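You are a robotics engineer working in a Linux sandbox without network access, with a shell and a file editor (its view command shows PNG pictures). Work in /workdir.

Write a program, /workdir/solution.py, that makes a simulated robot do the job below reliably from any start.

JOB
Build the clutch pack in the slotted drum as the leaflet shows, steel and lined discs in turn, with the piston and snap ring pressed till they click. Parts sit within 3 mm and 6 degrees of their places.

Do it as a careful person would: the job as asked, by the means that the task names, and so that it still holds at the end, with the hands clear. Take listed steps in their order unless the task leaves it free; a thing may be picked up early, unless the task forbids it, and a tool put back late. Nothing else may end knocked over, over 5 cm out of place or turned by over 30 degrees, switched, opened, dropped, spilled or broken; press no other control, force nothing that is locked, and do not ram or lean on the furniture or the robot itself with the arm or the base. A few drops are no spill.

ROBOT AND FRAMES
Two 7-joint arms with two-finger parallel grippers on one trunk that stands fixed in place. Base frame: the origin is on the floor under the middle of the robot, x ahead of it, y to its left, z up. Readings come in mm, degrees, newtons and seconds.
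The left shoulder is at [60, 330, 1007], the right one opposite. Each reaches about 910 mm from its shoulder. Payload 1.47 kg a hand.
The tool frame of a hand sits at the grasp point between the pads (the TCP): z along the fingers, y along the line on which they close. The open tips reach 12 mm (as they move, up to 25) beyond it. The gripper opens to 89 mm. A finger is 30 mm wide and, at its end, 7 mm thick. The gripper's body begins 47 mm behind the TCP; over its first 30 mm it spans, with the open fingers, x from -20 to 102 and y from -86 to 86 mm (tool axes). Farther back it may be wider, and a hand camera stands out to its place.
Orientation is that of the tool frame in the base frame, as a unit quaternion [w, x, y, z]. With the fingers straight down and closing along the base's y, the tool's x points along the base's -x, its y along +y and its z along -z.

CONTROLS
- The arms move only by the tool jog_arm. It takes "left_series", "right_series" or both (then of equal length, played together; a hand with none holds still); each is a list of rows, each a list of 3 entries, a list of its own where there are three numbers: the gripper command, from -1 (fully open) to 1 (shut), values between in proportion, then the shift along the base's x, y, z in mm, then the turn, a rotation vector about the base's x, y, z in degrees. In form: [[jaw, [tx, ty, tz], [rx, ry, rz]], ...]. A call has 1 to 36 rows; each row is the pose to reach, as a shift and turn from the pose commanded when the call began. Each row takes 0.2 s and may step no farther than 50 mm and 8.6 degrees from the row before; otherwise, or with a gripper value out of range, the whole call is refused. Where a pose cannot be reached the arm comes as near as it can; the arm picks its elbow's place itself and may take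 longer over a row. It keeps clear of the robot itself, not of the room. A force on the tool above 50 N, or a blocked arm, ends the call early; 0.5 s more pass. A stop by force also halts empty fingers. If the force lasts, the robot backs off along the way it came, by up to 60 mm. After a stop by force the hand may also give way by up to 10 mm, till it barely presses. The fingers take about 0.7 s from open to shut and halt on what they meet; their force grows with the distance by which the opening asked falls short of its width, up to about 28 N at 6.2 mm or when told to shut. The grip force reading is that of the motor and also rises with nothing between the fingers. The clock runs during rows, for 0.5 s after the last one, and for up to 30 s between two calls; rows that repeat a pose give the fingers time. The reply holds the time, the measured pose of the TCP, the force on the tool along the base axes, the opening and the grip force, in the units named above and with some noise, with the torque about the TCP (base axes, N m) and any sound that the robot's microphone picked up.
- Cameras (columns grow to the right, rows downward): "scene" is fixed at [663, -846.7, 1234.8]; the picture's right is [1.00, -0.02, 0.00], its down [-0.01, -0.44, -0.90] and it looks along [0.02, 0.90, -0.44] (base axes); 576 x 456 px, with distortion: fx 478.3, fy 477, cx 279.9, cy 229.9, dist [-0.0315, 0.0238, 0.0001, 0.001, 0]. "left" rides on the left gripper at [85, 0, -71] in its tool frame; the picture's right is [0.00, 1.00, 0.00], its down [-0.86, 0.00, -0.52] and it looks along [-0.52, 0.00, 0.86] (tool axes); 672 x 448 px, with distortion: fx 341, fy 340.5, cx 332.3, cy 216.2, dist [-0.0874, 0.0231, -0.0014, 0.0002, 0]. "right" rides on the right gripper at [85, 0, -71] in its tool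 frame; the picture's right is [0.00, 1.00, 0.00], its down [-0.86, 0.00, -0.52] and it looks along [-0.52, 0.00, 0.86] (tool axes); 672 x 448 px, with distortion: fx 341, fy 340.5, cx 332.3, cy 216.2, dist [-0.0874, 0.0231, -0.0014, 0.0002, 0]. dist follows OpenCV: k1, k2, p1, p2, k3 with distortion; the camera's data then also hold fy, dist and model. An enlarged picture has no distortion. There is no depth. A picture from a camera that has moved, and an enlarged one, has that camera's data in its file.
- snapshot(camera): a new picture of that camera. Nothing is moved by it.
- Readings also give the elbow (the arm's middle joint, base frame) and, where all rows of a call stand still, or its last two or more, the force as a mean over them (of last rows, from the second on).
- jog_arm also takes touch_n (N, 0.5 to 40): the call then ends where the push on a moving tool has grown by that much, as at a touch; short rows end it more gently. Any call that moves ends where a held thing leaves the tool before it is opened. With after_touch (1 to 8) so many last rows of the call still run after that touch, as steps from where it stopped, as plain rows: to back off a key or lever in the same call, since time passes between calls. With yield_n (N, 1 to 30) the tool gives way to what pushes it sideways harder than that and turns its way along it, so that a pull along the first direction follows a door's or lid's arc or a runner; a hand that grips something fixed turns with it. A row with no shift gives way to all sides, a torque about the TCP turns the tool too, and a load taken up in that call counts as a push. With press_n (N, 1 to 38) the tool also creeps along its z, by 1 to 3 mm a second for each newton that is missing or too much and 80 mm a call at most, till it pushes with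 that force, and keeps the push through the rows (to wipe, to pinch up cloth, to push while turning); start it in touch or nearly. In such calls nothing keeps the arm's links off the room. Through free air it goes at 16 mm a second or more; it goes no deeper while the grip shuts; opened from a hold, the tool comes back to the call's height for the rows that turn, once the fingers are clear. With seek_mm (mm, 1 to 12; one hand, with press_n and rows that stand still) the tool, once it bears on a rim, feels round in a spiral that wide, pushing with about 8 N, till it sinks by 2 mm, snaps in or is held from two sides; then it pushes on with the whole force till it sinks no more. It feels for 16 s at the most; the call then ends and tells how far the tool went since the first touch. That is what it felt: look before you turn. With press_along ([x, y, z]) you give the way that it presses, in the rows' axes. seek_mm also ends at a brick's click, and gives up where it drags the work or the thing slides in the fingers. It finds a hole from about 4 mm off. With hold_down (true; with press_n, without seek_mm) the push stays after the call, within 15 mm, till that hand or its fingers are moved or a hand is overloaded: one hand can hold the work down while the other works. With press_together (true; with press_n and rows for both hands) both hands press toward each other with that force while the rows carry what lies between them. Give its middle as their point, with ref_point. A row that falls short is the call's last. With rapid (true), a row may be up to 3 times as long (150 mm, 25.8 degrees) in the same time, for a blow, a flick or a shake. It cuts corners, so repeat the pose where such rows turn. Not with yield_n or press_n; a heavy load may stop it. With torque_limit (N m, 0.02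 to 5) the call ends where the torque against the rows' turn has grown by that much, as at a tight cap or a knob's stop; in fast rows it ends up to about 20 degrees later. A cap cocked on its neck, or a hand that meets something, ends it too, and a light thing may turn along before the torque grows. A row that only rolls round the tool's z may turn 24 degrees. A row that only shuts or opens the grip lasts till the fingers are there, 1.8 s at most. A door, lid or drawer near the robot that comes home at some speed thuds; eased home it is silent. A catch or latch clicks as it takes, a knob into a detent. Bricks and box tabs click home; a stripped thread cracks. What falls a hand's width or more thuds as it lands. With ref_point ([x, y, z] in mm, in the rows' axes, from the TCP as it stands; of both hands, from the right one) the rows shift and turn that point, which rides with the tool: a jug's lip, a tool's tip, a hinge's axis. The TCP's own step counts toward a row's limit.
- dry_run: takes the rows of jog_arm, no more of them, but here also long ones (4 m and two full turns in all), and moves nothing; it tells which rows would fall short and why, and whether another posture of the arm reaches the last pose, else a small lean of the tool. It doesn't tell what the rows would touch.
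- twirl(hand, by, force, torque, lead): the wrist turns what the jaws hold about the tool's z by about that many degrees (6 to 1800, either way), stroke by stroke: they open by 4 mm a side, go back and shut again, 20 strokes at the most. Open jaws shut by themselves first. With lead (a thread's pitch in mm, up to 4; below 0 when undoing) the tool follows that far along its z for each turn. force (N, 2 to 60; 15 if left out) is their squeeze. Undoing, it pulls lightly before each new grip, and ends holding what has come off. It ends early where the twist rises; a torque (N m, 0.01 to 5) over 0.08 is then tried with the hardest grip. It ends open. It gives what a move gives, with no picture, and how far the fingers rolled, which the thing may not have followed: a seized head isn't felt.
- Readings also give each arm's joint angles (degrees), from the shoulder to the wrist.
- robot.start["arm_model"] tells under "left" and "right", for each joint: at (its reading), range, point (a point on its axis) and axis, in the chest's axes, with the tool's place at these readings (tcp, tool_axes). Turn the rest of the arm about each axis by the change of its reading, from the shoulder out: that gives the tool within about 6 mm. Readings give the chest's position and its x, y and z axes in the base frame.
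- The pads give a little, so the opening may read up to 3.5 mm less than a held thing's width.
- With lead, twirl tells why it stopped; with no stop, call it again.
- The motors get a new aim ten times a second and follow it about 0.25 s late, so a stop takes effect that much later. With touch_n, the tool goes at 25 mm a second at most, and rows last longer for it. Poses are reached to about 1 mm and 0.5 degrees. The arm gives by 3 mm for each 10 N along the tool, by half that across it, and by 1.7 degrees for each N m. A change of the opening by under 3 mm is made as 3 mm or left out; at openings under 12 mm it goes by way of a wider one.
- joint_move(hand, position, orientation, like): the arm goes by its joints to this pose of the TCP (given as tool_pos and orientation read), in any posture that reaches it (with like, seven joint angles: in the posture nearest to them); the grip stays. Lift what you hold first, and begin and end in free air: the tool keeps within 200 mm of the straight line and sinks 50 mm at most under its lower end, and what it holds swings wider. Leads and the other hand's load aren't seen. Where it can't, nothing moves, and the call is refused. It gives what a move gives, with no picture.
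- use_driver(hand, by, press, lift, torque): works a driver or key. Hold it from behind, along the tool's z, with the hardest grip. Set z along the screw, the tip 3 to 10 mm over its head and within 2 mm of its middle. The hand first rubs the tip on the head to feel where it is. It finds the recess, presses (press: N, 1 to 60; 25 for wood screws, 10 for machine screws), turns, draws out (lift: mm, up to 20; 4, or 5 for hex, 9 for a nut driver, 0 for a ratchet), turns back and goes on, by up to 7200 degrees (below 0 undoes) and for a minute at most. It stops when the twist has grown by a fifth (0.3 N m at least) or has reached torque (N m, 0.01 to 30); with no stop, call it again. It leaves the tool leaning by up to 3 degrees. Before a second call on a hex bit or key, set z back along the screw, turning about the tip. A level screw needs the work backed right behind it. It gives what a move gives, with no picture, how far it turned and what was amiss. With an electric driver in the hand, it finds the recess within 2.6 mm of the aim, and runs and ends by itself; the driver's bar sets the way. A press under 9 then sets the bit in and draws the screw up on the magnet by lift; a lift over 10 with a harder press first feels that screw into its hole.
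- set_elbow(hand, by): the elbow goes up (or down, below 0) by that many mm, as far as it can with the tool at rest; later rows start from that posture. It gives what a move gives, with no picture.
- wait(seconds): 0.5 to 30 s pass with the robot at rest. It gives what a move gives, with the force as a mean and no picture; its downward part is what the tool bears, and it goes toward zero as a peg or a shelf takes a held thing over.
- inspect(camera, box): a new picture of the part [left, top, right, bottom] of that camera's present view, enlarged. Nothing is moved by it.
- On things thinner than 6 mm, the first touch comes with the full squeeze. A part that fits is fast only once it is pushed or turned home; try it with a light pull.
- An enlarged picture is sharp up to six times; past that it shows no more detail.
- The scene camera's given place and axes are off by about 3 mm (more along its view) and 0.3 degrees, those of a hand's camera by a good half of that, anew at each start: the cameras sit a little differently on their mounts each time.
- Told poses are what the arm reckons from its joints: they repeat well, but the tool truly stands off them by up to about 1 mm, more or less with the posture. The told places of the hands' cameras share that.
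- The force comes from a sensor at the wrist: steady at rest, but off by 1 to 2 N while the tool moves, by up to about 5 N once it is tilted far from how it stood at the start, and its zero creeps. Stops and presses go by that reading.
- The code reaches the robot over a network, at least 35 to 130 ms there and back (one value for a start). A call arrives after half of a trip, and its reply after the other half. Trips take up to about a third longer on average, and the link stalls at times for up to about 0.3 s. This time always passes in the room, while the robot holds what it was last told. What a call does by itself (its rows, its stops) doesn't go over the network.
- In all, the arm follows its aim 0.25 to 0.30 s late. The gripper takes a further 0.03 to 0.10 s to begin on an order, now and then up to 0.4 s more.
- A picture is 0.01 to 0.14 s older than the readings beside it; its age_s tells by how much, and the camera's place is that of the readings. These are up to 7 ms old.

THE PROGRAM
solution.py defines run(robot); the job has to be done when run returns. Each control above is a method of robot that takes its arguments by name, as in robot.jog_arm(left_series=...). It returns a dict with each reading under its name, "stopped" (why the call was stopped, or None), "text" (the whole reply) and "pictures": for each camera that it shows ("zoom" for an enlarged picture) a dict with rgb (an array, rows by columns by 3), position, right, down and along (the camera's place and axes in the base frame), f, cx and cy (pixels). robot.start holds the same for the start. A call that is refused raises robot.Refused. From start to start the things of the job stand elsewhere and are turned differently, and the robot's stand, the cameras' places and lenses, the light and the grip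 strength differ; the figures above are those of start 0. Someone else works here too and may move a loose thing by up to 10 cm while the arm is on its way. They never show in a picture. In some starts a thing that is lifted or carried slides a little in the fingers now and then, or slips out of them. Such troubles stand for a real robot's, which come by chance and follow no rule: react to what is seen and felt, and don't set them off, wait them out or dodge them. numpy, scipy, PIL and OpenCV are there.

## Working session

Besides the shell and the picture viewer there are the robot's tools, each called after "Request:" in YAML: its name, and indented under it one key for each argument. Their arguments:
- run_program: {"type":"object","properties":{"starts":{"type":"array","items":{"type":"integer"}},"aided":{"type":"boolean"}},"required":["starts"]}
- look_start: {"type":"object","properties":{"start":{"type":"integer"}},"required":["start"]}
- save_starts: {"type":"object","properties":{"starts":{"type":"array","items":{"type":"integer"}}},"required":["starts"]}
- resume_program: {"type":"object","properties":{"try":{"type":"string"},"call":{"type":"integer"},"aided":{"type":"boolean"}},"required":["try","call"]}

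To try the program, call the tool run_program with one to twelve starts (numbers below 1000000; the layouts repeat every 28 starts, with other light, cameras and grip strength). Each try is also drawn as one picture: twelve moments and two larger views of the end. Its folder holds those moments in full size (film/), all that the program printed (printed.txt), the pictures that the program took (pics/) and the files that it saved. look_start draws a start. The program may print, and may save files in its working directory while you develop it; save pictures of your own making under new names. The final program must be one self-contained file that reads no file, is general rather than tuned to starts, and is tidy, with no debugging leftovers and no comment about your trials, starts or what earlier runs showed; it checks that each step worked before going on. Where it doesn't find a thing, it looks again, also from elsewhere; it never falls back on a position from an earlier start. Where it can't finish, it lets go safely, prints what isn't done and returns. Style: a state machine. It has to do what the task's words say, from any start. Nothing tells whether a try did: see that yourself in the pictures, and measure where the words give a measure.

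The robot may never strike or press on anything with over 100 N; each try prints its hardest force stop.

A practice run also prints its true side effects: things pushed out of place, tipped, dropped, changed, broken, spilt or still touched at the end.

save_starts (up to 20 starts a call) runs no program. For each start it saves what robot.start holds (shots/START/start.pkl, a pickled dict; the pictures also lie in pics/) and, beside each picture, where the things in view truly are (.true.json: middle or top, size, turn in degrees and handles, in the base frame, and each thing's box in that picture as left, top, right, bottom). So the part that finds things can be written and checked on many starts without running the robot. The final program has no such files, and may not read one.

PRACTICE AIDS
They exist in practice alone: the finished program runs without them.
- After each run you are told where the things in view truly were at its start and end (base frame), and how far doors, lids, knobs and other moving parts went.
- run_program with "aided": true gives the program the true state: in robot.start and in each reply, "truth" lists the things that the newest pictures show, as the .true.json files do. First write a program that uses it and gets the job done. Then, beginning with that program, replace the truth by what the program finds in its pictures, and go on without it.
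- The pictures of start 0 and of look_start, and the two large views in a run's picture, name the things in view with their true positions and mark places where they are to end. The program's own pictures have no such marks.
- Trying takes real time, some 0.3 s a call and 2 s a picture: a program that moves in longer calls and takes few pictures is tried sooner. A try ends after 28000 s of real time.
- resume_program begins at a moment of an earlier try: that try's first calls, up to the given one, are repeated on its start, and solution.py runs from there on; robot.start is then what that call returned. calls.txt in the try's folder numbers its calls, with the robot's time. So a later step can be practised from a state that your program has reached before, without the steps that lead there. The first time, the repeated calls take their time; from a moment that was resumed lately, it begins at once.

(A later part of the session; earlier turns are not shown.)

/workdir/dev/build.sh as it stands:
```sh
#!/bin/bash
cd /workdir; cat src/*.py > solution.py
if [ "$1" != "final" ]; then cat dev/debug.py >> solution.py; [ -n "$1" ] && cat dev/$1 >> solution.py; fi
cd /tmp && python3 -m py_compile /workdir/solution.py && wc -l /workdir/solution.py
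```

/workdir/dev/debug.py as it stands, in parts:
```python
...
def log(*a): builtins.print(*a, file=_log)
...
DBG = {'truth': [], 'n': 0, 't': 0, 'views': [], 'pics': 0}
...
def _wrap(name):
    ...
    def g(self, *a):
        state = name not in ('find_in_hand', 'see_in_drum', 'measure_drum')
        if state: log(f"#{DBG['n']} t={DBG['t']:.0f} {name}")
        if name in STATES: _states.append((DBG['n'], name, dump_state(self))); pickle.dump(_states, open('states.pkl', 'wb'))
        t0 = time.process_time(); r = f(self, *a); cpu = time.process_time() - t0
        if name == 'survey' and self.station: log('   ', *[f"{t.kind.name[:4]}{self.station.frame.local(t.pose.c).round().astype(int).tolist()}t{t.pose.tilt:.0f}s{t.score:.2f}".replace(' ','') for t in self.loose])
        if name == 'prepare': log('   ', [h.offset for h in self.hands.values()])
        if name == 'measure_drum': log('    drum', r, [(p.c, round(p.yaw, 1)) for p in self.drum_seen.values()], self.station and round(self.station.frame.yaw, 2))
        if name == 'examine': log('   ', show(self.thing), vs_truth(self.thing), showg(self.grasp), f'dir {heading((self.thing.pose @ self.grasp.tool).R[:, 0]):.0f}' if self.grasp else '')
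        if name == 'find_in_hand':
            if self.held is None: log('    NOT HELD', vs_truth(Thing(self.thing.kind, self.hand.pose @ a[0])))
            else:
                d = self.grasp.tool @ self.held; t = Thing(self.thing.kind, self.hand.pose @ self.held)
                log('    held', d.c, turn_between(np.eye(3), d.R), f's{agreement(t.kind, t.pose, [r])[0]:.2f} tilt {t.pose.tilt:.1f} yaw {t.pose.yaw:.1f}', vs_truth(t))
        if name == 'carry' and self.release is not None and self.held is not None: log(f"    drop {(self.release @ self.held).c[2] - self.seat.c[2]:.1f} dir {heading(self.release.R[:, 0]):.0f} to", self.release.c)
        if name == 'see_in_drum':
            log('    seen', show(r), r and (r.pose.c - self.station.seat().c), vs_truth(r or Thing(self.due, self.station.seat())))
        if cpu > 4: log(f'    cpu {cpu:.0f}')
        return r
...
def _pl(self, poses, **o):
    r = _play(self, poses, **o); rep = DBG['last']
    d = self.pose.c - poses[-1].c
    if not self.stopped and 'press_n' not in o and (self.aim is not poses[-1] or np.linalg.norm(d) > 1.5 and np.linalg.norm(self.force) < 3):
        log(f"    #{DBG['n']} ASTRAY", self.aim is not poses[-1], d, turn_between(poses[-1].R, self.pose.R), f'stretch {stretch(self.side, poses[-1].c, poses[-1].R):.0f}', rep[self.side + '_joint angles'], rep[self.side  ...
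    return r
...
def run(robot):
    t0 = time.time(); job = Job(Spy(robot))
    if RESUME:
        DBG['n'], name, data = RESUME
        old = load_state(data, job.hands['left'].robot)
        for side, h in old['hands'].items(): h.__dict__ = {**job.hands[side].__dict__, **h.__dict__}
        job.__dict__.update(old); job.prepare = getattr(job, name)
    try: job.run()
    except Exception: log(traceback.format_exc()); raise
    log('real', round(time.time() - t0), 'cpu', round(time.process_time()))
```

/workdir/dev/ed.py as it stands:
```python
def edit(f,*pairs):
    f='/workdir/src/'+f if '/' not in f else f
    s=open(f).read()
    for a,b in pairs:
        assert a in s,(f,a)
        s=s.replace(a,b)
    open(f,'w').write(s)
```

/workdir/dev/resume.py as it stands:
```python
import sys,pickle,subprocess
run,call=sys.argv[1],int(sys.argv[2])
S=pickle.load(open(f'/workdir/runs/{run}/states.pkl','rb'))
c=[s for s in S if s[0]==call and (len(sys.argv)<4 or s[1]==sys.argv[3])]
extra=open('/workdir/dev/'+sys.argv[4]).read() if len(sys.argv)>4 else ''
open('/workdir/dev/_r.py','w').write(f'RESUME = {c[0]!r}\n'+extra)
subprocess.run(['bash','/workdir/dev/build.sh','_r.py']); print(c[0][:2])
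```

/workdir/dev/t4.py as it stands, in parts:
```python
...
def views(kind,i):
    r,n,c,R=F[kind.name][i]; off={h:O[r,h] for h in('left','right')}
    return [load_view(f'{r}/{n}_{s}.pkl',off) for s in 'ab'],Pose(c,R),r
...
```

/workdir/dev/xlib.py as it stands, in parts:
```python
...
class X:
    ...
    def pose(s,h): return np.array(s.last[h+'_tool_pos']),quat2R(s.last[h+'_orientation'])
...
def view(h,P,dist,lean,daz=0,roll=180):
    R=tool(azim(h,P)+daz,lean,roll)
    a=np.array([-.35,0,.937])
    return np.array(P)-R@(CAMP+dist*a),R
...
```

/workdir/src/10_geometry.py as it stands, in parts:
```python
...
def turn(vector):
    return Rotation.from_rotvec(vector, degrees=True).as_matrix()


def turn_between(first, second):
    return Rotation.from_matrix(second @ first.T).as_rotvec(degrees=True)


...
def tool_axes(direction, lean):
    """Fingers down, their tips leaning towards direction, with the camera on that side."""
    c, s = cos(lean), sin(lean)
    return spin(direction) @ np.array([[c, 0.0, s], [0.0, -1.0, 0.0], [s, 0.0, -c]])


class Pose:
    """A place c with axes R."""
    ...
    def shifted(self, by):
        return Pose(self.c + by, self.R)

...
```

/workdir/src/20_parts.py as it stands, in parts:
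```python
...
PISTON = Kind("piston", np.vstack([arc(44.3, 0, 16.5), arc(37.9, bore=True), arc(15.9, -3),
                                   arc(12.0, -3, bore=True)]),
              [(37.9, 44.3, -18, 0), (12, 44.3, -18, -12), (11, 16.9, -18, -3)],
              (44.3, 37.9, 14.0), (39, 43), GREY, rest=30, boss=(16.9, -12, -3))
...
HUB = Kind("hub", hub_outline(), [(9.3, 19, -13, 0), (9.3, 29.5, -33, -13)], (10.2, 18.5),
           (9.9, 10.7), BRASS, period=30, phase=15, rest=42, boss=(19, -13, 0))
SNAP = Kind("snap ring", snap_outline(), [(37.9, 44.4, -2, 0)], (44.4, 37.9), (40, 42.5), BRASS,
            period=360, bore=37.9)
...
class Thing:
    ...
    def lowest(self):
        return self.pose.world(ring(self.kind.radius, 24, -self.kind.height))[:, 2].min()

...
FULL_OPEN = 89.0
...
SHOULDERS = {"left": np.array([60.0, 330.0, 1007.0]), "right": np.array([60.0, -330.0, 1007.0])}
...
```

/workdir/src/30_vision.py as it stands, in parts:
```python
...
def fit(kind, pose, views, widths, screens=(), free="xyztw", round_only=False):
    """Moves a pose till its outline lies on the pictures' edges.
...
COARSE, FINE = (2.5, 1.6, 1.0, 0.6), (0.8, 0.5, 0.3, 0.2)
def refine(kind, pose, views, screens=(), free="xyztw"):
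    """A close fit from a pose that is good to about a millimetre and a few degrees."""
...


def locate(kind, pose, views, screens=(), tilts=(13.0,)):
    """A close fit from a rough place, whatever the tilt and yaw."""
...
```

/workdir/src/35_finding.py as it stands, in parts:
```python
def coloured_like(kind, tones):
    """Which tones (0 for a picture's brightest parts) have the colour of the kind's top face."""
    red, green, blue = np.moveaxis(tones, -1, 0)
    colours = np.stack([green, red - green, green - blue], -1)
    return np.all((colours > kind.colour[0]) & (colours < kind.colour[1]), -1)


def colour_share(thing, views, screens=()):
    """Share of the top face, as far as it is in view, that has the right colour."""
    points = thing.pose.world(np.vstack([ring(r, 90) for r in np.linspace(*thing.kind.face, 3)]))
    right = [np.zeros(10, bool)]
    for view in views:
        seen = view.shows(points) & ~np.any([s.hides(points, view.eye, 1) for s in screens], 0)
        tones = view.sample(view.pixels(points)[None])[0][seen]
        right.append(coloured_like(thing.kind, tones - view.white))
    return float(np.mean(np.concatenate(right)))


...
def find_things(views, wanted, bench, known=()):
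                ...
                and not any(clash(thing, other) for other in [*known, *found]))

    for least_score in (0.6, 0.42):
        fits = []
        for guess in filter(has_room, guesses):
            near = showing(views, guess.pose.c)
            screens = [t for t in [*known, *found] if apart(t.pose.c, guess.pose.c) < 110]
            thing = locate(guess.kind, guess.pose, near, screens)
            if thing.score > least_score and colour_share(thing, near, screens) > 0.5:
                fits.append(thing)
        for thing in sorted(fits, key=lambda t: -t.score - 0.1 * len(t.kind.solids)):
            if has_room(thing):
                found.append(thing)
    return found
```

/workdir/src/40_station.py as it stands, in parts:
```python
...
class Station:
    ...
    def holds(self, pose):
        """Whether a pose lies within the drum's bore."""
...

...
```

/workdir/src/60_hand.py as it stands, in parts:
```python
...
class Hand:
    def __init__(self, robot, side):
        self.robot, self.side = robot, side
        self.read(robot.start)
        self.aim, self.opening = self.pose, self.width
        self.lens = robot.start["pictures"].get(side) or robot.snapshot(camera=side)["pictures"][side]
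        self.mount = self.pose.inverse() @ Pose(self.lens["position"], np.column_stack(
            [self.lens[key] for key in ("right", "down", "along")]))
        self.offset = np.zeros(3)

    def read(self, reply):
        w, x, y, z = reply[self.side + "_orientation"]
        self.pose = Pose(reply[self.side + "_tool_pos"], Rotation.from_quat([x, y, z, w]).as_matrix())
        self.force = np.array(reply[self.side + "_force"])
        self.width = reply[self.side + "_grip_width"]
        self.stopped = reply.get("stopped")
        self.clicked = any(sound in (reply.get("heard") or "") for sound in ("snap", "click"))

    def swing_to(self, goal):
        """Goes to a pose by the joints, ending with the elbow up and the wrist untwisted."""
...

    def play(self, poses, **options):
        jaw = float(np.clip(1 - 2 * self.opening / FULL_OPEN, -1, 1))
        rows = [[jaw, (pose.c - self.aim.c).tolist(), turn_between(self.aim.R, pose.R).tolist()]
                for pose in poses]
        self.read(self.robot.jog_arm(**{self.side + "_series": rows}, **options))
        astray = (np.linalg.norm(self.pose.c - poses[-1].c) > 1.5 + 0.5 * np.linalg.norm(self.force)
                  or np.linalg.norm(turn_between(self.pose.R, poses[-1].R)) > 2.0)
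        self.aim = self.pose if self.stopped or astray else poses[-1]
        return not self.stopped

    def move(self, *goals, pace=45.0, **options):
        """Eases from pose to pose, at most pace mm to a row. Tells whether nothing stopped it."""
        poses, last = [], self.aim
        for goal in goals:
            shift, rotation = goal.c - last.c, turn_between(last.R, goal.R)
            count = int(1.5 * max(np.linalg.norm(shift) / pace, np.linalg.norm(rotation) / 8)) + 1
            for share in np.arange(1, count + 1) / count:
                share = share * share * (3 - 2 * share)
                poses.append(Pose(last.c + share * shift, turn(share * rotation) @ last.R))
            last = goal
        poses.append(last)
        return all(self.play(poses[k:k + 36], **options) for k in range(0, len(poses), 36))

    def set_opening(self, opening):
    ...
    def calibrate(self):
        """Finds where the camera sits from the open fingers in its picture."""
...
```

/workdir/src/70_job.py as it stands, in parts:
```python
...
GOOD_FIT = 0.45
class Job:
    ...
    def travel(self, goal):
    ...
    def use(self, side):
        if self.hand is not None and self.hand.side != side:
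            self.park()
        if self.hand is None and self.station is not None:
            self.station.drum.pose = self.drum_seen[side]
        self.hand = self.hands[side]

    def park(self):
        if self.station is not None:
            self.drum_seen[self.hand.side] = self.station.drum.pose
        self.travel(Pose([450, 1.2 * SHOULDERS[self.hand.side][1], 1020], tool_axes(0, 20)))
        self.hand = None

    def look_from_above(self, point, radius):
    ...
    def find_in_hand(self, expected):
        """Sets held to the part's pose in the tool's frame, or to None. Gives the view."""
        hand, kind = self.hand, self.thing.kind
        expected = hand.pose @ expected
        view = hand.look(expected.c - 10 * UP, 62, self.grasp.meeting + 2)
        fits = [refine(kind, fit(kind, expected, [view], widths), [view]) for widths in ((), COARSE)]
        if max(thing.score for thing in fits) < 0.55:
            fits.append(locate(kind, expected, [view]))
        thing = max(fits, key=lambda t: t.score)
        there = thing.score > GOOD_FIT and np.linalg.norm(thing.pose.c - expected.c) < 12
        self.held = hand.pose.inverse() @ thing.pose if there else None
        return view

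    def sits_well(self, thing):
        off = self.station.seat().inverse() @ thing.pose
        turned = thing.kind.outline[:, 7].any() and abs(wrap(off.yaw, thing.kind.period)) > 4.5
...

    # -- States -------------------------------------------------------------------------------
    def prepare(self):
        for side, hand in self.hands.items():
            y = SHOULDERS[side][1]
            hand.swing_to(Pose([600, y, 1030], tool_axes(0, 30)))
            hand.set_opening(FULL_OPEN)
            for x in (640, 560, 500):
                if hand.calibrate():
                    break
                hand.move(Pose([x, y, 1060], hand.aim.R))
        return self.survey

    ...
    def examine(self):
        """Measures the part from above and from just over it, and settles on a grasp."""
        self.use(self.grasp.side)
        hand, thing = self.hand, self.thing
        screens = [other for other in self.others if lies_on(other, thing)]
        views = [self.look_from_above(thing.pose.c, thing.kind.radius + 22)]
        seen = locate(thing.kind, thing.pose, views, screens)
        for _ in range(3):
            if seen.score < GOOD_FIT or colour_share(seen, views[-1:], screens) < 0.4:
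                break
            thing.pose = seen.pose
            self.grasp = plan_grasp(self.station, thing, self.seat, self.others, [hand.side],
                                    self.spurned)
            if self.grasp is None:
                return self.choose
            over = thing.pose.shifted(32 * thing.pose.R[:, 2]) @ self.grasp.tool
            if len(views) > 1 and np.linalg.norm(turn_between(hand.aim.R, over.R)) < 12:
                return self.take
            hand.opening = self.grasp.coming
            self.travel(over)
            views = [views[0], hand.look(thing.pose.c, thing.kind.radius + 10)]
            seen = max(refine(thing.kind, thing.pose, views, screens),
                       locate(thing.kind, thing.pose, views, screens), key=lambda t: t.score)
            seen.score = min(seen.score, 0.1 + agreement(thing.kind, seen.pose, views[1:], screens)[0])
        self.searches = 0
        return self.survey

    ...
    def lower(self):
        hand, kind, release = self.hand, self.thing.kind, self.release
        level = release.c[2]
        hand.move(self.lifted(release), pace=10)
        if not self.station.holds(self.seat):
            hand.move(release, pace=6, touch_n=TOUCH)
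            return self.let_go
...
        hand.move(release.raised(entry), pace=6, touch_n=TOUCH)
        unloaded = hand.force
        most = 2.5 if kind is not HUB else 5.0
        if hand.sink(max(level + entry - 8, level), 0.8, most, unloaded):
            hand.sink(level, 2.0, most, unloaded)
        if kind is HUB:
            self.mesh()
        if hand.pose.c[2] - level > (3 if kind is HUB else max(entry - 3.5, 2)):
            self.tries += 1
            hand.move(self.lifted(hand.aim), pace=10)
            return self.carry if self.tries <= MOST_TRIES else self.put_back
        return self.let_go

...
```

```bash
cd /workdir; head -30 runs/023_start2/log.txt | cut -c1-400
```

```text
#677 t=0 carry
    #678 ASTRAY True [-2.3 -6.5 -1. ] [-0.1 -0.4 -0.4] stretch 634 [175.2, -78.6, -90.1, 47.8, -85.0, 89.1, 17.6] [351.0, -301.9, 1064.9] ['right hand out of reach, approached as far as the arm can: row 24 (row 24: joint 1 at its end (1 is at the shoulder); short by 4.0 mm and 0.0 degrees)']
    held [ 0.9 -0.5  0.8] [-0.6 -0.7  4.9] s0.74 tilt 1.4 yaw 50.6 TRUE [742.0, -57.0, 855.0] t1 y-145 err [1.9 1.  0.7]
    drum [745.6 -49.6 826.9] y-89.8 moved [ 0.3  0.  -0. ] s0.79 n174 TRUE [745.0, -50.0, 791.0] t0 y-90 e
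    drop 0.0 dir 20 to [741.3 -51.2 847.3]
#679 t=1109 lower
    #680 ASTRAY True [-2.  -6.3 -0.9] [-0.7 -1.3  4.4] stretch 637 [175.5, -78.4, -90.4, 47.6, -84.8, 89.2, 18.6] [350.1, -300.0, 1065.0] ['right hand out of reach, approached as far as the arm can: row 1 (row 1: joint 1 at its end (1 is at the shoulder); short by 4.0 mm and 2.0 degrees)']
   #681 r touch_n 738.6 -56.2 885.7 F -1.3 -0.1 -4.4 w 37.1 g 26.7 
    #681 ASTRAY True [-2.7 -5.   8.4] [-0.1 -1.   3.4] stretch 635 [175.4, -78.8, -90.3, 47.7, -84.6, 88.9, 19.6] [351.2, -301.0, 1064.0] ['right hand out of reach, approached as far as the arm can: row 2 (row 2: joint 1 at its end (1 is at the shoulder); short by 4.0 mm and 1.0 degrees)']
   #682 r 738.5 -56.1 885.2 F -0.8 -0.6 -3.8 w 37.1 g 27.3 
   #695 r 740.3 -57.5 875.4 F -1.0 -0.3 -2.7 w 37.1 g 27.2 
   #696 r 740.4 -57.5 875.4 F -1.2 -0.6 -0.6 w 37.1 g 26.6 
    #697 ASTRAY False [ 0.4 -0.3  1.7] [ 0.1 -0.1  0.1] stretch 627 [174.9, -79.7, -90.7, 48.3, -84.9, 87.8, 19.7] [352.0, -304.0, 1059.2] []
   #698 r 740.4 -57.5 875.4 F -1.0 -0.6 0.2 w 37.1 g 27.0 
    #698 ASTRAY False [ 0.4 -0.3  1.9] [ 0.1 -0.1  0.1] stretch 627 [174.9, -79.7, -90.7, 48.4, -84.9, 87.8, 19.7] [352.0, -304.0, 1059.2] []
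   #699 r 740.3 -57.5 875.4 F -1.4 -1.1 2.1 w 37.1 g 27.3 
    #699 ASTRAY False [ 0.3 -0.3  2.1] [ 0.1 -0.1  0.1] stretch 627 [174.8, -79.7, -90.7, 48.4, -84.9, 87.8, 19.7] [352.0, -304.0, 1059.2] []
   #700 r 740.3 -57.5 875.3 F -1.3 -1.0 2.9 w 37.1 g 26.8 
   #701 r 740.1 -57.8 875.3 F 0.3 1.0 2.6 w 37.1 g 27.0 
    #701 ASTRAY False [0.1 0.1 2. ] [ 0.4 -0.1  0.2] stretch 627 [174.4, -79.7, -90.6, 48.9, -84.8, 87.6, 19.9] [352.2, -306.1, 1058.9] []
   #702 r 740.1 -57.8 875.3 F -0.5 0.1 3.3 w 37.1 g 26.5 
#702 t=1127 mesh
   #703 r press_n 739.9 -57.7 875.3 F -0.7 -1.1 3.4 w 37.1 g 26.8 
   #705 r press_n 739.2 -57.7 875.5 F 0.2 -0.9 3.1 w 37.1 g 26.9 
   #706 r press_n 738.9 -57.5 875.5 F 0.5 -2.1 3.4 w 37.1 g 27.1 
    #707 ASTRAY True [  0.    0.  -14.9] [0. 0. 0.] stretch 630 [175.4, -79.5, -91.0, 47.8, -84.8, 88.4, 21.7] [352.0, -301.1, 1060.0] ['right hand out of reach, approached as far as the arm can: row 1 (row 1: joint 1 at its end (1 is at the shoulder); short by 4.0 mm and 0.0 degrees)']
#707 t=1131 carry
    #708 ASTRAY True [-4.2 -4.6 -5. ] [ 0.2 -0.8  1.6] stretch 637 [175.0, -78.7, -90.5, 48.3, -84.3, 88.8, 21.9] [351.1, -303.0, 1064.1] ['right hand out of reach, approached as far as the arm can: row 1 (row 1: joint 1 at its end (1 is at the shoulder); short by 4.0 mm and 0.0 degrees)']
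    held [ 0.7 -0.3  0.7] [-0.4 -2.3  4.7] s0.72 tilt 2.3 yaw 46.6 TRUE [740.0, -55.0, 851.0] t1 y-148 err [1.7 1.4 1.2]
    drum [745.6 -49.5 826.9] y-89.8 moved [ 0.   0.1 -0. ] s0.80 n172 TRUE [745.0, -50.0, 791.0] t0 y-90 e
```

```bash
cd /workdir && cat > tmp/p.py <<'EOF'
import sys; sys.path.insert(0,'dev')
from ed import edit
edit('60_hand.py',
('''        self.width = reply[self.side + "_grip_width"]
''','''        self.width = reply[self.side + "_grip_width"]
        self.twisted = np.abs(reply[self.side + "_joint angles"][:5:2]).max() > 50
'''),
('''        return not self.stopped

    def move''','''        return not (self.stopped or astray)

    def move'''),
('''        return all(self.play(poses[k:k + 36], **options) for k in range(0, len(poses), 36))
''','''        return all(self.play(poses[k:k + 36], **options) for k in range(0, len(poses), 36))
'''))
edit('70_job.py',
('''        if self.hand is not None and self.hand.side != side:
''','''        if self.hand is not None and (self.hand.side != side or self.hand.twisted):
'''),
('''        self.travel(Pose([450, 1.2 * SHOULDERS[self.hand.side][1], 1020], tool_axes(0, 20)))
        self.hand = None
''','''        self.travel(self.hand.home)
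        if self.hand.twisted:
            self.hand.swing_to(self.hand.home)
        self.hand = None
'''),
('''            y = SHOULDERS[side][1]
            hand.swing_to(Pose([600, y, 1030], tool_axes(0, 30)))
            hand.set_opening(FULL_OPEN)
            for x in (640, 560, 500):
                if hand.calibrate():
                    break
                hand.move(Pose([x, y, 1060], hand.aim.R))
''','''            hand.swing_to(hand.home)
            hand.set_opening(FULL_OPEN)
            for shift in (50, -50, -100):
                if hand.calibrate():
                    break
                hand.move(hand.home.shifted([shift, 0, 30]))
'''),
('''        for side, hand in self.hands.items():
            hand.swing_to''','''        for hand in self.hands.values():
            hand.swing_to'''),
('''        fits = [refine(kind, fit(kind, expected, [view], widths), [view]) for widths in ((), COARSE)]
        if max(thing.score for thing in fits) < 0.55:
            fits.append(locate(kind, expected, [view]))
        thing = max(fits, key=lambda t: t.score)
''','''        free = "xyzt" if kind is HUB and self.station.holds(expected) else "xyztw"
        thing = refine(kind, expected, [view], free=free)
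        for tilt in (0, -8, 8):
            start = Pose(expected.c, turn(tilt * hand.pose.R[:, 1]) @ expected.R)
            other = refine(kind, fit(kind, start, [view], COARSE, free=free), [view], free=free)
            thing = other if other.score > thing.score + 0.03 else thing
'''),
('''        return np.hypot(*off.c[:2]) < 2.6 and -2.2 < off.c[2] < (4 if thing.kind in (PISTON, SNAP) else 2.2) and off.tilt < 4.5 and not turned
''','''        highest = 6.0 if thing.kind in (PISTON, SNAP) else 2.2     # these still have to click
        return (np.hypot(*off.c[:2]) < 2.6 and -2.2 < off.c[2] < highest and off.tilt < 4.5
                and not turned)
'''),
('''        seen = locate(thing.kind, thing.pose, views, screens)
        for _ in range(3):
            if seen.score < GOOD_FIT or colour_share(seen, views[-1:], screens) < 0.4:
                break
''','''        seen = locate(thing.kind, thing.pose, views, screens)
        for _ in range(3 * (colour_share(seen, views, screens) > 0.4)):
            if seen.score < GOOD_FIT:
                break
'''),
('''        entry = self.station.drum.pose.c[2] + 1 - Thing(kind, release @ self.held).lowest()
''','''        entry = max(self.station.drum.pose.c[2] + 1 - Thing(kind, release @ self.held).lowest(), 0)
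'''))
edit('60_hand.py',
('''        self.offset = np.zeros(3)

''','''        self.offset = np.zeros(3)
        self.home = Pose([600, 1.35 * SHOULDERS[side][1], 1030], tool_axes(0, 30))

'''))
edit('35_finding.py',
('''    right = [np.zeros(10, bool)]
''','''    right = [np.arange(10) < 5]
'''),
('''        right.append(coloured_like(thing.kind, tones - view.white))
''','''        right.append(coloured_like(thing.kind, tones[tones[:, 0] < GLARE] - view.white))
'''),
('''def coloured_like(''','''GLARE = np.log(250 + 14)        # tone at which a colour is washed out


def coloured_like('''),
('''colour_share(thing, near, screens) > 0.5:
                fits.append(thing)
        for thing in sorted(fits, key=lambda t: -t.score - 0.1 * len(t.kind.solids)):
''','''(share := colour_share(thing, near, screens)) > 0.45:
                fits.append((thing.score + 0.2 * share + 0.1 * len(thing.kind.solids), thing))
        for _, thing in sorted(fits, key=lambda pair: -pair[0]):
'''))
edit('/workdir/dev/debug.py',
("if name == 'examine': log(","if name == 'take': log('    joints', DBG['last'].get(self.hand.side + '_joint angles'))\n        if name == 'examine': log("),
("""        for side, h in old['hands'].items(): h.__dict__ = {**job.hands[side].__dict__, **h.__dict__}
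""","""        for side, h in old['hands'].items(): h.__dict__ = {**job.hands[side].__dict__, **h.__dict__}
        DBG['last'] = robot.start
"""))
EOF
python3 tmp/p.py; python3 dev/resume.py 022_start3 554 check
```

```text
1492 /workdir/solution.py
(554, 'check')
```

Request:
resume_program:
  try: "022_start3"
  call: 554
  aided: true

```text
start 3: the program ran to its end; ended at 939 s after 170 calls; force stops 0; side effects: none; picture: runs/024_start3/film.png
truly, at the start (base frame, mm): return spring pack middle [583.0, -12.0, 766.0], turned -91.0 degrees; needle thrust race middle [590.0, -92.0, 764.0], turned -90.0 degrees; lugged steel disc middle [620.0, 100.0, 763.0], turned -57.0 degrees; lined disc middle [620.0, -192.0, 763.0], turned -89.0 degrees; lugged steel disc middle [756.0, 86.0, 763.0], turned -64.0 degrees; lined disc middle [751.0, -218.0, 763.0], turned -95.0 degrees; lugged steel disc middle [620.0, 230.0, 763.0], turned -54.0 degrees; lined disc middle [620.0, -330.0, 763.0], turned -84.0 degrees; lugged steel disc middle [755.0, 230.0, 763.0], turned -62.0 degrees; lined disc middle [755.0, -330.0, 763.0], turned -92.0 degrees; thick backing disc middle [619.0, 359.0, 764.0], turned -60.0 degrees; splined hub middle [691.0, -425.0, 770.0], turned -113.0 degrees; apply piston middle [708.0, 385.0, 769.0], turned 135.0 degrees; snap ring middle [617.0, -444.0, 763.0], turned -89.0 degrees; slotted drum middle [745.0, -50.0, 791.0], turned -90.0 degrees
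truly, at the end (base frame, mm): return spring pack middle [745.0, -50.0, 789.0], turned -88.0 degrees; lugged steel disc middle [745.0, -50.0, 803.0], turned -30.0 degrees; lined disc middle [745.0, -50.0, 805.0], turned -90.0 degrees; lugged steel disc middle [745.0, -50.0, 798.0], turned -90.0 degrees; lined disc middle [745.0, -50.0, 801.0], turned -90.0 degrees; lugged steel disc middle [745.0, -50.0, 813.0], turned -90.0 degrees; lined disc middle [745.0, -50.0, 815.0], turned -60.0 degrees; lugged steel disc middle [745.0, -50.0, 808.0], turned -90.0 degrees; lined disc middle [745.0, -50.0, 810.0], turned -90.0 degrees; thick backing disc middle [745.0, -51.0, 818.0], turned -89.0 degrees; splined hub middle [745.0, -50.0, 814.0], turned -60.0 degrees; apply piston middle [745.0, -50.0, 788.0], turned 87.0 degrees; snap ring middle [744.0, -50.0, 823.0], turned -91.0 degrees
Not done: snap ring.
```

```bash
cd /workdir; head -60 runs/024_start3/log.txt | cut -c1-200
```

```text
#554 t=0 check
   #555 r 744.4 -49.0 868.7 F 0.3 -0.3 0.8 w 88.8 g 0.1 
    drum [744.2 -49.  828.4] y-90.0 moved [-0.  -0.5  0. ] s0.61 n618 TRUE [745.0, -50.0, 791.0] t0 y-90 e
    seen snap r [744.2 -50.2 827.3] t2.3 y-89.8 s0.77 [-0.  -1.2  3.7] TRUE [745.0, -50.0, 823.0] t0 y-90 err [-0.8 -0.2  3.3]
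#558 t=753 press
   #561 l touch_n 747.4 -53.4 848.1 F 0.0 -0.2 -0.1 w 72.0 g 0.1 
   #563 l 747.8 -53.4 846.8 F 0.0 -0.1 2.3 w 72.0 g 0.3 
   #564 l 747.6 -53.3 846.8 F 0.6 -0.2 3.2 w 72.0 g 0.5 
   #565 l 747.8 -53.7 846.4 F -1.6 0.6 5.1 w 72.3 g 1.8 
   #566 l 747.8 -53.6 846.4 F -0.9 -0.4 6.0 w 72.3 g 1.2 
    #566 ASTRAY True [ 0.8 -1.   5.2] [-0.2 -0.6  0.1] stretch 597 [25.4, 53.5, 5.5, 69.2, -7.1, 26.9, 3.0] [299.0, 211.0, 1139.0] []
    #568 ASTRAY True [-0.4  1.  -5.9] [0.2 0.3 0. ] stretch 597 [25.4, 52.4, 5.5, 68.9, -7.0, 28.7, 2.9] [296.1, 211.9, 1144.9] []
#568 t=771 check
   #569 l 747.5 -52.6 858.9 F -0.1 -0.4 -0.2 w 88.8 g 0.1 
    drum [744.  -50.8 826.5] y-90.0 moved [ 0.  0. -0.] s0.81 n595 TRUE [745.0, -50.0, 791.0] t0 y-90 e
    seen snap r [743.7 -50.7 824.4] t0.9 y-89.9 s0.67 [-0.3  0.   2.7] TRUE [745.0, -50.0, 823.0] t0 y-90 err [-1.3 -0.7  0.4]
#572 t=774 press
   #574 l touch_n 747.4 -52.7 848.5 F 0.3 -0.3 -0.5 w 72.0 g 0.0 
   #576 l 747.2 -52.8 847.2 F 0.0 -0.3 2.1 w 72.0 g 0.2 
    #576 ASTRAY False [-0.3 -0.   1.6] [-0.2 -0.1  0. ] stretch 598 [25.2, 53.5, 5.6, 68.9, -6.9, 27.9, 2.8] [298.9, 212.0, 1138.9] []
   #577 l 747.3 -52.8 847.0 F -0.6 0.0 3.9 w 72.0 g 0.2 
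   #578 l 747.3 -52.8 847.0 F 0.5 -0.6 4.4 w 72.0 g 0.7 
    #578 ASTRAY True [ 0.1 -0.1  4.3] [-0.2 -0.1  0. ] stretch 597 [25.3, 53.5, 5.6, 69.1, -6.9, 27.5, 2.8] [298.9, 212.0, 1138.9] []
    #580 ASTRAY True [-0.8  0.4 -4.7] [ 0.   0.1 -0. ] stretch 598 [25.1, 52.2, 5.8, 68.9, -6.8, 29.2, 2.7] [295.9, 212.9, 1144.9] []
#580 t=783 check
   #581 l 746.5 -52.5 859.8 F 0.2 -0.3 -0.3 w 88.8 g 0.0 
    drum [744.  -50.8 826.5] y-90.0 moved [-0. -0. -0.] s0.80 n597 TRUE [745.0, -50.0, 791.0] t0 y-90 e
    seen snap r [743.9 -51.  824. ] t1.8 y-89.3 s0.68 [-0.1 -0.2  2.4] TRUE [745.0, -50.0, 823.0] t0 y-89 err [-1.2 -0.9  0. ]
#584 t=786 press
   #586 l touch_n 748.4 -52.8 848.9 F 0.0 -0.6 -0.1 w 72.0 g 0.0 
   #588 l 748.3 -52.8 847.1 F -0.3 -0.2 1.4 w 72.0 g 0.5 
    #588 ASTRAY False [ 0.8 -0.   1.5] [ 0.1 -0.1  0. ] stretch 598 [25.3, 53.7, 5.5, 68.5, -7.1, 27.9, 2.7] [299.0, 210.9, 1138.1] []
   #589 l 748.4 -52.8 847.0 F -0.5 0.1 2.9 w 72.0 g 0.4 
    #589 ASTRAY True [ 0.9 -0.   2.9] [ 0.1 -0.1  0. ] stretch 598 [25.3, 53.7, 5.6, 68.5, -7.1, 27.9, 2.7] [299.0, 210.9, 1138.1] []
    #591 ASTRAY True [-0.6  0.  -2. ] [ 0.1 -0.   0. ] stretch 599 [25.3, 52.3, 5.6, 68.4, -7.0, 29.5, 2.7] [296.3, 212.9, 1144.9] []
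#591 t=795 check
   #592 l 747.7 -52.8 862.4 F 0.0 -0.3 -0.3 w 88.8 g 0.1 
    drum [744.  -50.7 826.5] y-90.1 moved [-0.  0.  0.] s0.73 n602 TRUE [745.0, -50.0, 791.0] t0 y-90 e
    seen snap r [743.6 -50.9 824.9] t0.9 y-90.0 s0.78 [-0.4 -0.2  3.2] TRUE [744.0, -50.0, 823.0] t0 y-90 err [-0.4 -0.9  0.9]
#595 t=798 press
   #597 l touch_n 747.5 -53.3 848.5 F 0.1 -0.5 -0.3 w 72.0 g 0.1 
   #599 l 747.5 -53.6 846.9 F -0.1 -0.4 2.4 w 72.0 g 0.7 
    #599 ASTRAY False [ 0.  -0.8  1.3] [-0.   0.   0.2] stretch 598 [25.3, 53.7, 5.6, 68.5, -7.0, 28.1, 2.8] [299.1, 210.9, 1138.0] []
   #600 l 747.7 -53.7 846.8 F -0.6 0.0 3.5 w 72.0 g 0.1 
   #601 l 747.7 -53.8 846.8 F 0.5 -0.5 3.9 w 72.0 g 0.4 
    #601 ASTRAY True [ 0.5 -1.2  4.1] [-0.1 -0.2  0.2] stretch 597 [25.4, 53.7, 5.6, 68.7, -7.0, 27.7, 2.8] [298.8, 210.9, 1139.1] []
    #603 ASTRAY True [-0.6  1.1 -4.6] [ 0.1  0.3 -0. ] stretch 598 [25.2, 52.4, 5.7, 68.5, -6.9, 29.4, 2.7] [296.9, 212.9, 1143.9] []
#603 t=808 check
   #604 l 747.0 -52.8 859.9 F -0.1 -0.4 -0.3 w 88.8 g 0.1 
    drum [744.  -50.6 826.5] y-90.0 moved [ 0.   0.2 -0. ] s0.78 n597 TRUE [745.0, -50.0, 791.0] t0 y-90 e
    seen snap r [743.6 -50.7 824.5] t1.2 y-89.7 s0.76 [-0.4 -0.1  2.9] TRUE [745.0, -50.0, 823.0] t0 y-90 err [-1.4 -0.7  0.5]
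#607 t=811 press
   #609 l touch_n 747.6 -53.1 848.8 F 0.0 -0.4 -0.1 w 72.0 g 0.1 
   #611 l 748.0 -53.1 847.0 F 0.1 -0.2 1.8 w 72.0 g 0.1 
    #611 ASTRAY False [ 0.5 -0.5  1.4] [ 0.2  0.  -0.4] stretch 598 [25.2, 53.8, 5.9, 68.1, -7.0, 28.5, 2.2] [300.1, 212.1, 1137.9] []
   #612 l 748.0 -53.1 846.8 F -0.1 0.0 3.2 w 72.0 g 0.5 
   #613 l 748.1 -53.2 846.7 F 0.8 -0.5 4.7 w 72.0 g 0.8 
    #613 ASTRAY True [ 0.6 -0.6  4.1] [-0.1 -0.1 -0.4] stretch 598 [25.1, 53.8, 5.9, 68.5, -6.9, 27.9, 2.2] [300.1, 212.1, 1137.9] []
    #615 ASTRAY True [-0.4  0.2 -3.9] [ 0.2  0.3 -0.1] stretch 599 [25.0, 52.5, 6.0, 68.2, -6.8, 29.7, 2.0] [297.1, 213.0, 1144.0] []
#615 t=821 check
```

```bash
cd /workdir && cat > tmp/p.py <<'EOF'
import sys; sys.path.insert(0,'dev')
from ed import edit
edit('60_hand.py',
('''        self.stopped = reply.get("stopped")
''','''        self.stopped = bool(reply.get("stopped")) or "out of reach" in reply["text"]
'''),
('''        astray = (np.linalg.norm(self.pose.c - poses[-1].c) > 1.5 + 0.5 * np.linalg.norm(self.force)
                  or np.linalg.norm(turn_between(self.pose.R, poses[-1].R)) > 2.0)
        self.aim = self.pose if self.stopped or astray else poses[-1]
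        return not (self.stopped or astray)
''','''        self.stopped |= np.linalg.norm(self.pose.c - poses[-1].c) > 4 + 1.5 * np.linalg.norm(self.force)
        self.aim = self.pose if self.stopped else poses[-1]
        return not self.stopped
'''))
edit('/workdir/dev/debug.py',
("if not self.stopped and 'press_n' not in o and (self.aim is not poses[-1] or np.linalg.norm(d) > 1.5 and np.linalg.norm(self.force) < 3):","if not rep.get('stopped') and 'press_n' not in o and (self.stopped or np.linalg.norm(d) > 1.5 + 1.2 * np.linalg.norm(self.force)):"))
EOF
python3 tmp/p.py; python3 dev/resume.py 022_start3 554 check
```

```text
1491 /workdir/solution.py
(554, 'check')
```

Request:
resume_program:
  try: "022_start3"
  call: 554
  aided: true

```text
start 3: the program ran to its end; ended at 918 s after 108 calls; force stops 0; side effects: none; picture: runs/025_start3/film.png
truly, at the start (base frame, mm): return spring pack middle [583.0, -12.0, 766.0], turned -91.0 degrees; needle thrust race middle [590.0, -92.0, 764.0], turned -90.0 degrees; lugged steel disc middle [620.0, 100.0, 763.0], turned -57.0 degrees; lined disc middle [620.0, -192.0, 763.0], turned -89.0 degrees; lugged steel disc middle [756.0, 86.0, 763.0], turned -64.0 degrees; lined disc middle [751.0, -218.0, 763.0], turned -95.0 degrees; lugged steel disc middle [620.0, 230.0, 763.0], turned -54.0 degrees; lined disc middle [620.0, -330.0, 763.0], turned -84.0 degrees; lugged steel disc middle [755.0, 230.0, 763.0], turned -62.0 degrees; lined disc middle [755.0, -330.0, 763.0], turned -92.0 degrees; thick backing disc middle [619.0, 359.0, 764.0], turned -60.0 degrees; splined hub middle [691.0, -425.0, 770.0], turned -113.0 degrees; apply piston middle [708.0, 385.0, 769.0], turned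 135.0 degrees; snap ring middle [617.0, -444.0, 763.0], turned -89.0 degrees; slotted drum middle [745.0, -50.0, 791.0], turned -90.0 degrees
truly, at the end (base frame, mm): lugged steel disc middle [745.0, -50.0, 803.0], turned -30.0 degrees; lugged steel disc middle [745.0, -50.0, 798.0], turned -90.0 degrees; lugged steel disc middle [745.0, -50.0, 813.0], turned -90.0 degrees; lugged steel disc middle [745.0, -50.0, 808.0], turned -90.0 degrees; thick backing disc middle [745.0, -51.0, 818.0], turned -90.0 degrees; splined hub middle [745.0, -50.0, 814.0], turned -60.0 degrees; snap ring middle [746.0, -47.0, 826.0], turned -85.0 degrees
Not done: snap ring.
```

```bash
cd /workdir; head -90 runs/025_start3/log.txt | cut -c1-200
```

```text
#554 t=0 check
   #555 r 744.4 -49.0 868.7 F 0.3 -0.4 0.9 w 88.8 g 0.0 
    drum [744.5 -49.7 828.4] y-90.1 moved [ 0.3 -1.2  0. ] s0.57 n627 TRUE [745.0, -50.0, 791.0] t0 y-90 e
    seen snap r [744.2 -50.1 827.8] t2.3 y-89.7 s0.72 [-0.2 -0.4  4.2] TRUE [745.0, -50.0, 823.0] t0 y-90 err [-0.7 -0.1  3.8]
#558 t=753 press
   #561 l touch_n 747.3 -53.3 847.8 F 0.0 -0.3 0.0 w 72.0 g 0.1 
   #563 l 747.5 -53.0 846.8 F -0.2 -0.1 2.5 w 72.0 g 0.3 
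   #564 l 747.6 -53.1 846.7 F -1.2 0.4 3.7 w 72.3 g 1.0 
   #565 l 747.6 -53.1 846.5 F -0.1 -0.2 4.9 w 72.3 g 1.1 
   #566 l 747.6 -53.1 846.5 F -0.6 -0.7 5.8 w 72.3 g 1.4 
   #567 l 747.6 -53.3 846.3 F -1.0 0.4 6.8 w 72.9 g 2.1 
   #568 l 746.4 -54.8 843.9 F 1.1 -3.4 5.2 w 71.7 g 0.2 
   #569 l 746.4 -55.3 843.0 F -0.9 -1.8 7.1 w 73.2 g 1.1 
   #570 l 747.6 -55.2 842.6 F 0.2 -1.3 7.5 w 72.9 g 1.3 
   #571 l 748.3 -55.8 842.4 F -0.2 -0.9 8.4 w 74.1 g 2.3 
   #572 l 747.9 -55.4 843.3 F 0.6 -1.9 8.1 w 70.5 g 0.1 
   #573 l 748.0 -56.5 844.5 F -2.0 0.3 3.5 w 66.9 g 0.8 {'stopped': 'in row 1 (left hand): the held thing left the tool; the commanded pose is now the measured one'}
    #575 ASTRAY False [ 1.   0.8 -2.5] [ 0.2 -0.1 -0.3] stretch 598 [25.8, 52.4, 5.1, 68.6, -7.4, 28.2, 3.4] [296.0, 210.9, 1143.8] []
#575 t=781 check
   #576 l 748.9 -55.7 862.2 F 0.2 -0.4 -0.5 w 88.8 g 0.0 
    #576 ASTRAY False [ 0.9  0.8 -2.5] [ 0.2 -0.1 -0.3] stretch 598 [25.8, 52.4, 5.1, 68.6, -7.4, 28.2, 3.4] [296.0, 210.9, 1143.8] []
    #578 ASTRAY False [ 0.7  0.2 -2.8] [-0.3 -0.2 -0.2] stretch 574 [24.2, 38.0, 6.6, 78.9, -5.6, 41.1, 2.8] [259.9, 234.2, 1206.0] []
    drum [743.9 -50.7 826.5] y-90.0 moved [-0.   0.1  0. ] s0.71 n602 TRUE [745.0, -50.0, 791.0] t0 y-90 e
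    seen snap r [745.4 -47.7 826.8] t5.4 y-84.6 s0.78 [1.5 3.  5.2] TRUE [746.0, -47.0, 826.0] t5 y-85 err [-0.5 -0.6 -0.2]
#579 t=784 choose
#579 t=784 examine
    #580 ASTRAY False [ 0.3  0.7 -2.7] [-0.1 -0.   0.1] stretch 417 [-4.0, -4.6, -9.5, 123.3, 11.3, 32.5, -21.7] [88.1, 341.1, 1302.9] []
    snap r [745.8 -46.5 828.8] t5.8 y-84.7 s0.78 TRUE [746.0, -47.0, 826.0] t5 y-85 err [-0.1  0.6  1.8] r lean 24 depth 5 w60 cost 5.3 dir 55
#588 t=803 survey
    #598 ASTRAY False [ 0.7  0.9 -2.9] [-0.  -0.   0.1] stretch 500 [12.4, 6.5, 17.7, 102.1, -22.4, 47.1, 41.3] [137.9, 297.1, 1292.0] []
    #600 ASTRAY False [ 0.7  0.6 -2.1] [-0.  -0.   0.1] stretch 445 [2.6, -5.4, 7.8, 116.7, -7.1, 39.3, 14.9] [84.2, 321.8, 1304.0] []
    #602 ASTRAY False [ 0.5  0.6 -2.6] [-0.1 -0.   0.1] stretch 444 [-3.9, -5.7, -5.6, 117.1, 6.7, 39.1, -13.6] [82.7, 336.9, 1303.9] []
    #604 ASTRAY False [ 0.5  0.2 -2.7] [-0.1 -0.   0.1] stretch 495 [-12.9, 5.6, -16.1, 103.2, 21.4, 46.6, -39.9] [133.0, 362.1, 1293.8] []
    #606 ASTRAY False [ 0.9  0.2 -2.2] [-0.1 -0.   0.1] stretch 417 [-5.2, -4.5, -8.3, 123.2, 11.5, 32.5, -21.7] [88.0, 340.1, 1303.0] []
   
#606 t=830 choose
#606 t=830 survey
    #607 ASTRAY False [ 0.9  0.  -2.7] [-0.  -0.   0.1] stretch 522 [13.4, 11.7, 13.4, 95.7, -21.0, 47.3, 36.7] [164.0, 292.8, 1283.0] []
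    #611 ASTRAY False [ 1.   0.3 -2.8] [-0.1  0.1  0.1] stretch 480 [-8.9, 2.6, -2.2, 107.8, 8.7, 40.5, -16.2] [125.1, 342.0, 1297.1] []
    #613 ASTRAY False [ 1.1  0.7 -2.6] [-0.1  0.1  0.1] stretch 534 [-21.1, 14.5, -8.3, 91.6, 21.3, 49.1, -39.1] [173.1, 381.9, 1277.9] []
    #615 ASTRAY False [ 0.9  0.7 -2.7] [-0.1 -0.   0.1] stretch 417 [-11.4, -4.4, -2.3, 123.2, 12.4, 32.6, -22.4] [89.0, 337.9, 1303.0] []
   
#624 t=859 choose
#624 t=859 survey
    #625 ASTRAY False [ 1.   0.7 -2.5] [-0.  -0.   0.1] stretch 481 [3.2, 2.1, 30.6, 107.1, -23.4, 47.9, 45.9] [114.1, 300.0, 1298.0] []
    #627 ASTRAY False [ 0.3  0.4 -2.1] [-0.  -0.   0.1] stretch 417 [-3.0, -12.5, 16.0, 123.5, -5.1, 39.5, 16.7] [46.0, 315.0, 1304.1] []
    #629 ASTRAY False [ 1.1  0.3 -2.3] [-0.1 -0.   0.1] stretch 409 [-6.2, -13.8, -1.6, 125.3, 5.6, 38.9, -11.2] [40.9, 328.9, 1304.0] []
    #631 ASTRAY False [ 0.9  0.3 -2.9] [-0.1  0.1  0.1] stretch 457 [-11.0, -3.3, -16.8, 113.3, 18.2, 44.4, -38.2] [90.2, 350.8, 1301.8] []
    #633 ASTRAY False [ 0.3  0.6 -2.8] [-0.1 -0.   0.1] stretch 417 [-5.3, -4.6, -8.2, 123.4, 11.5, 32.5, -21.8] [88.0, 340.0, 1303.1] []
   
#642 t=890 choose
#642 t=890 survey
    #643 ASTRAY False [ 0.8  0.6 -2.7] [-0.  -0.   0.1] stretch 500 [11.3, 6.6, 18.9, 102.0, -22.6, 47.3, 41.5] [138.0, 296.9, 1292.0] []
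    #645 ASTRAY False [ 0.8  0.6 -3.1] [-0.  -0.   0.1] stretch 445 [1.4, -5.4, 8.9, 116.8, -7.0, 39.2, 14.8] [83.9, 321.0, 1303.9] []
    #647 ASTRAY False [ 0.5  0.5 -2.8] [-0.1  0.1  0.1] stretch 444 [-4.9, -5.6, -4.5, 117.1, 6.9, 39.1, -13.7] [82.8, 336.0, 1304.0] []
    #649 ASTRAY False [ 1.1  0.3 -2.2] [-0.1 -0.   0.1] stretch 495 [-13.9, 5.6, -15.1, 103.1, 21.3, 46.6, -39.8] [133.0, 361.9, 1294.1] []
    #651 ASTRAY False [ 0.3  0.5 -2.7] [-0.1 -0.   0.1] stretch 417 [-6.2, -4.6, -7.4, 123.4, 11.6, 32.5, -21.9] [87.9, 340.0, 1303.3] []
   
#660 t=918 choose
#660 t=918 give_up
PRINT Not done: snap ring.
#660 t=918 finish
real 182 cpu 11
```

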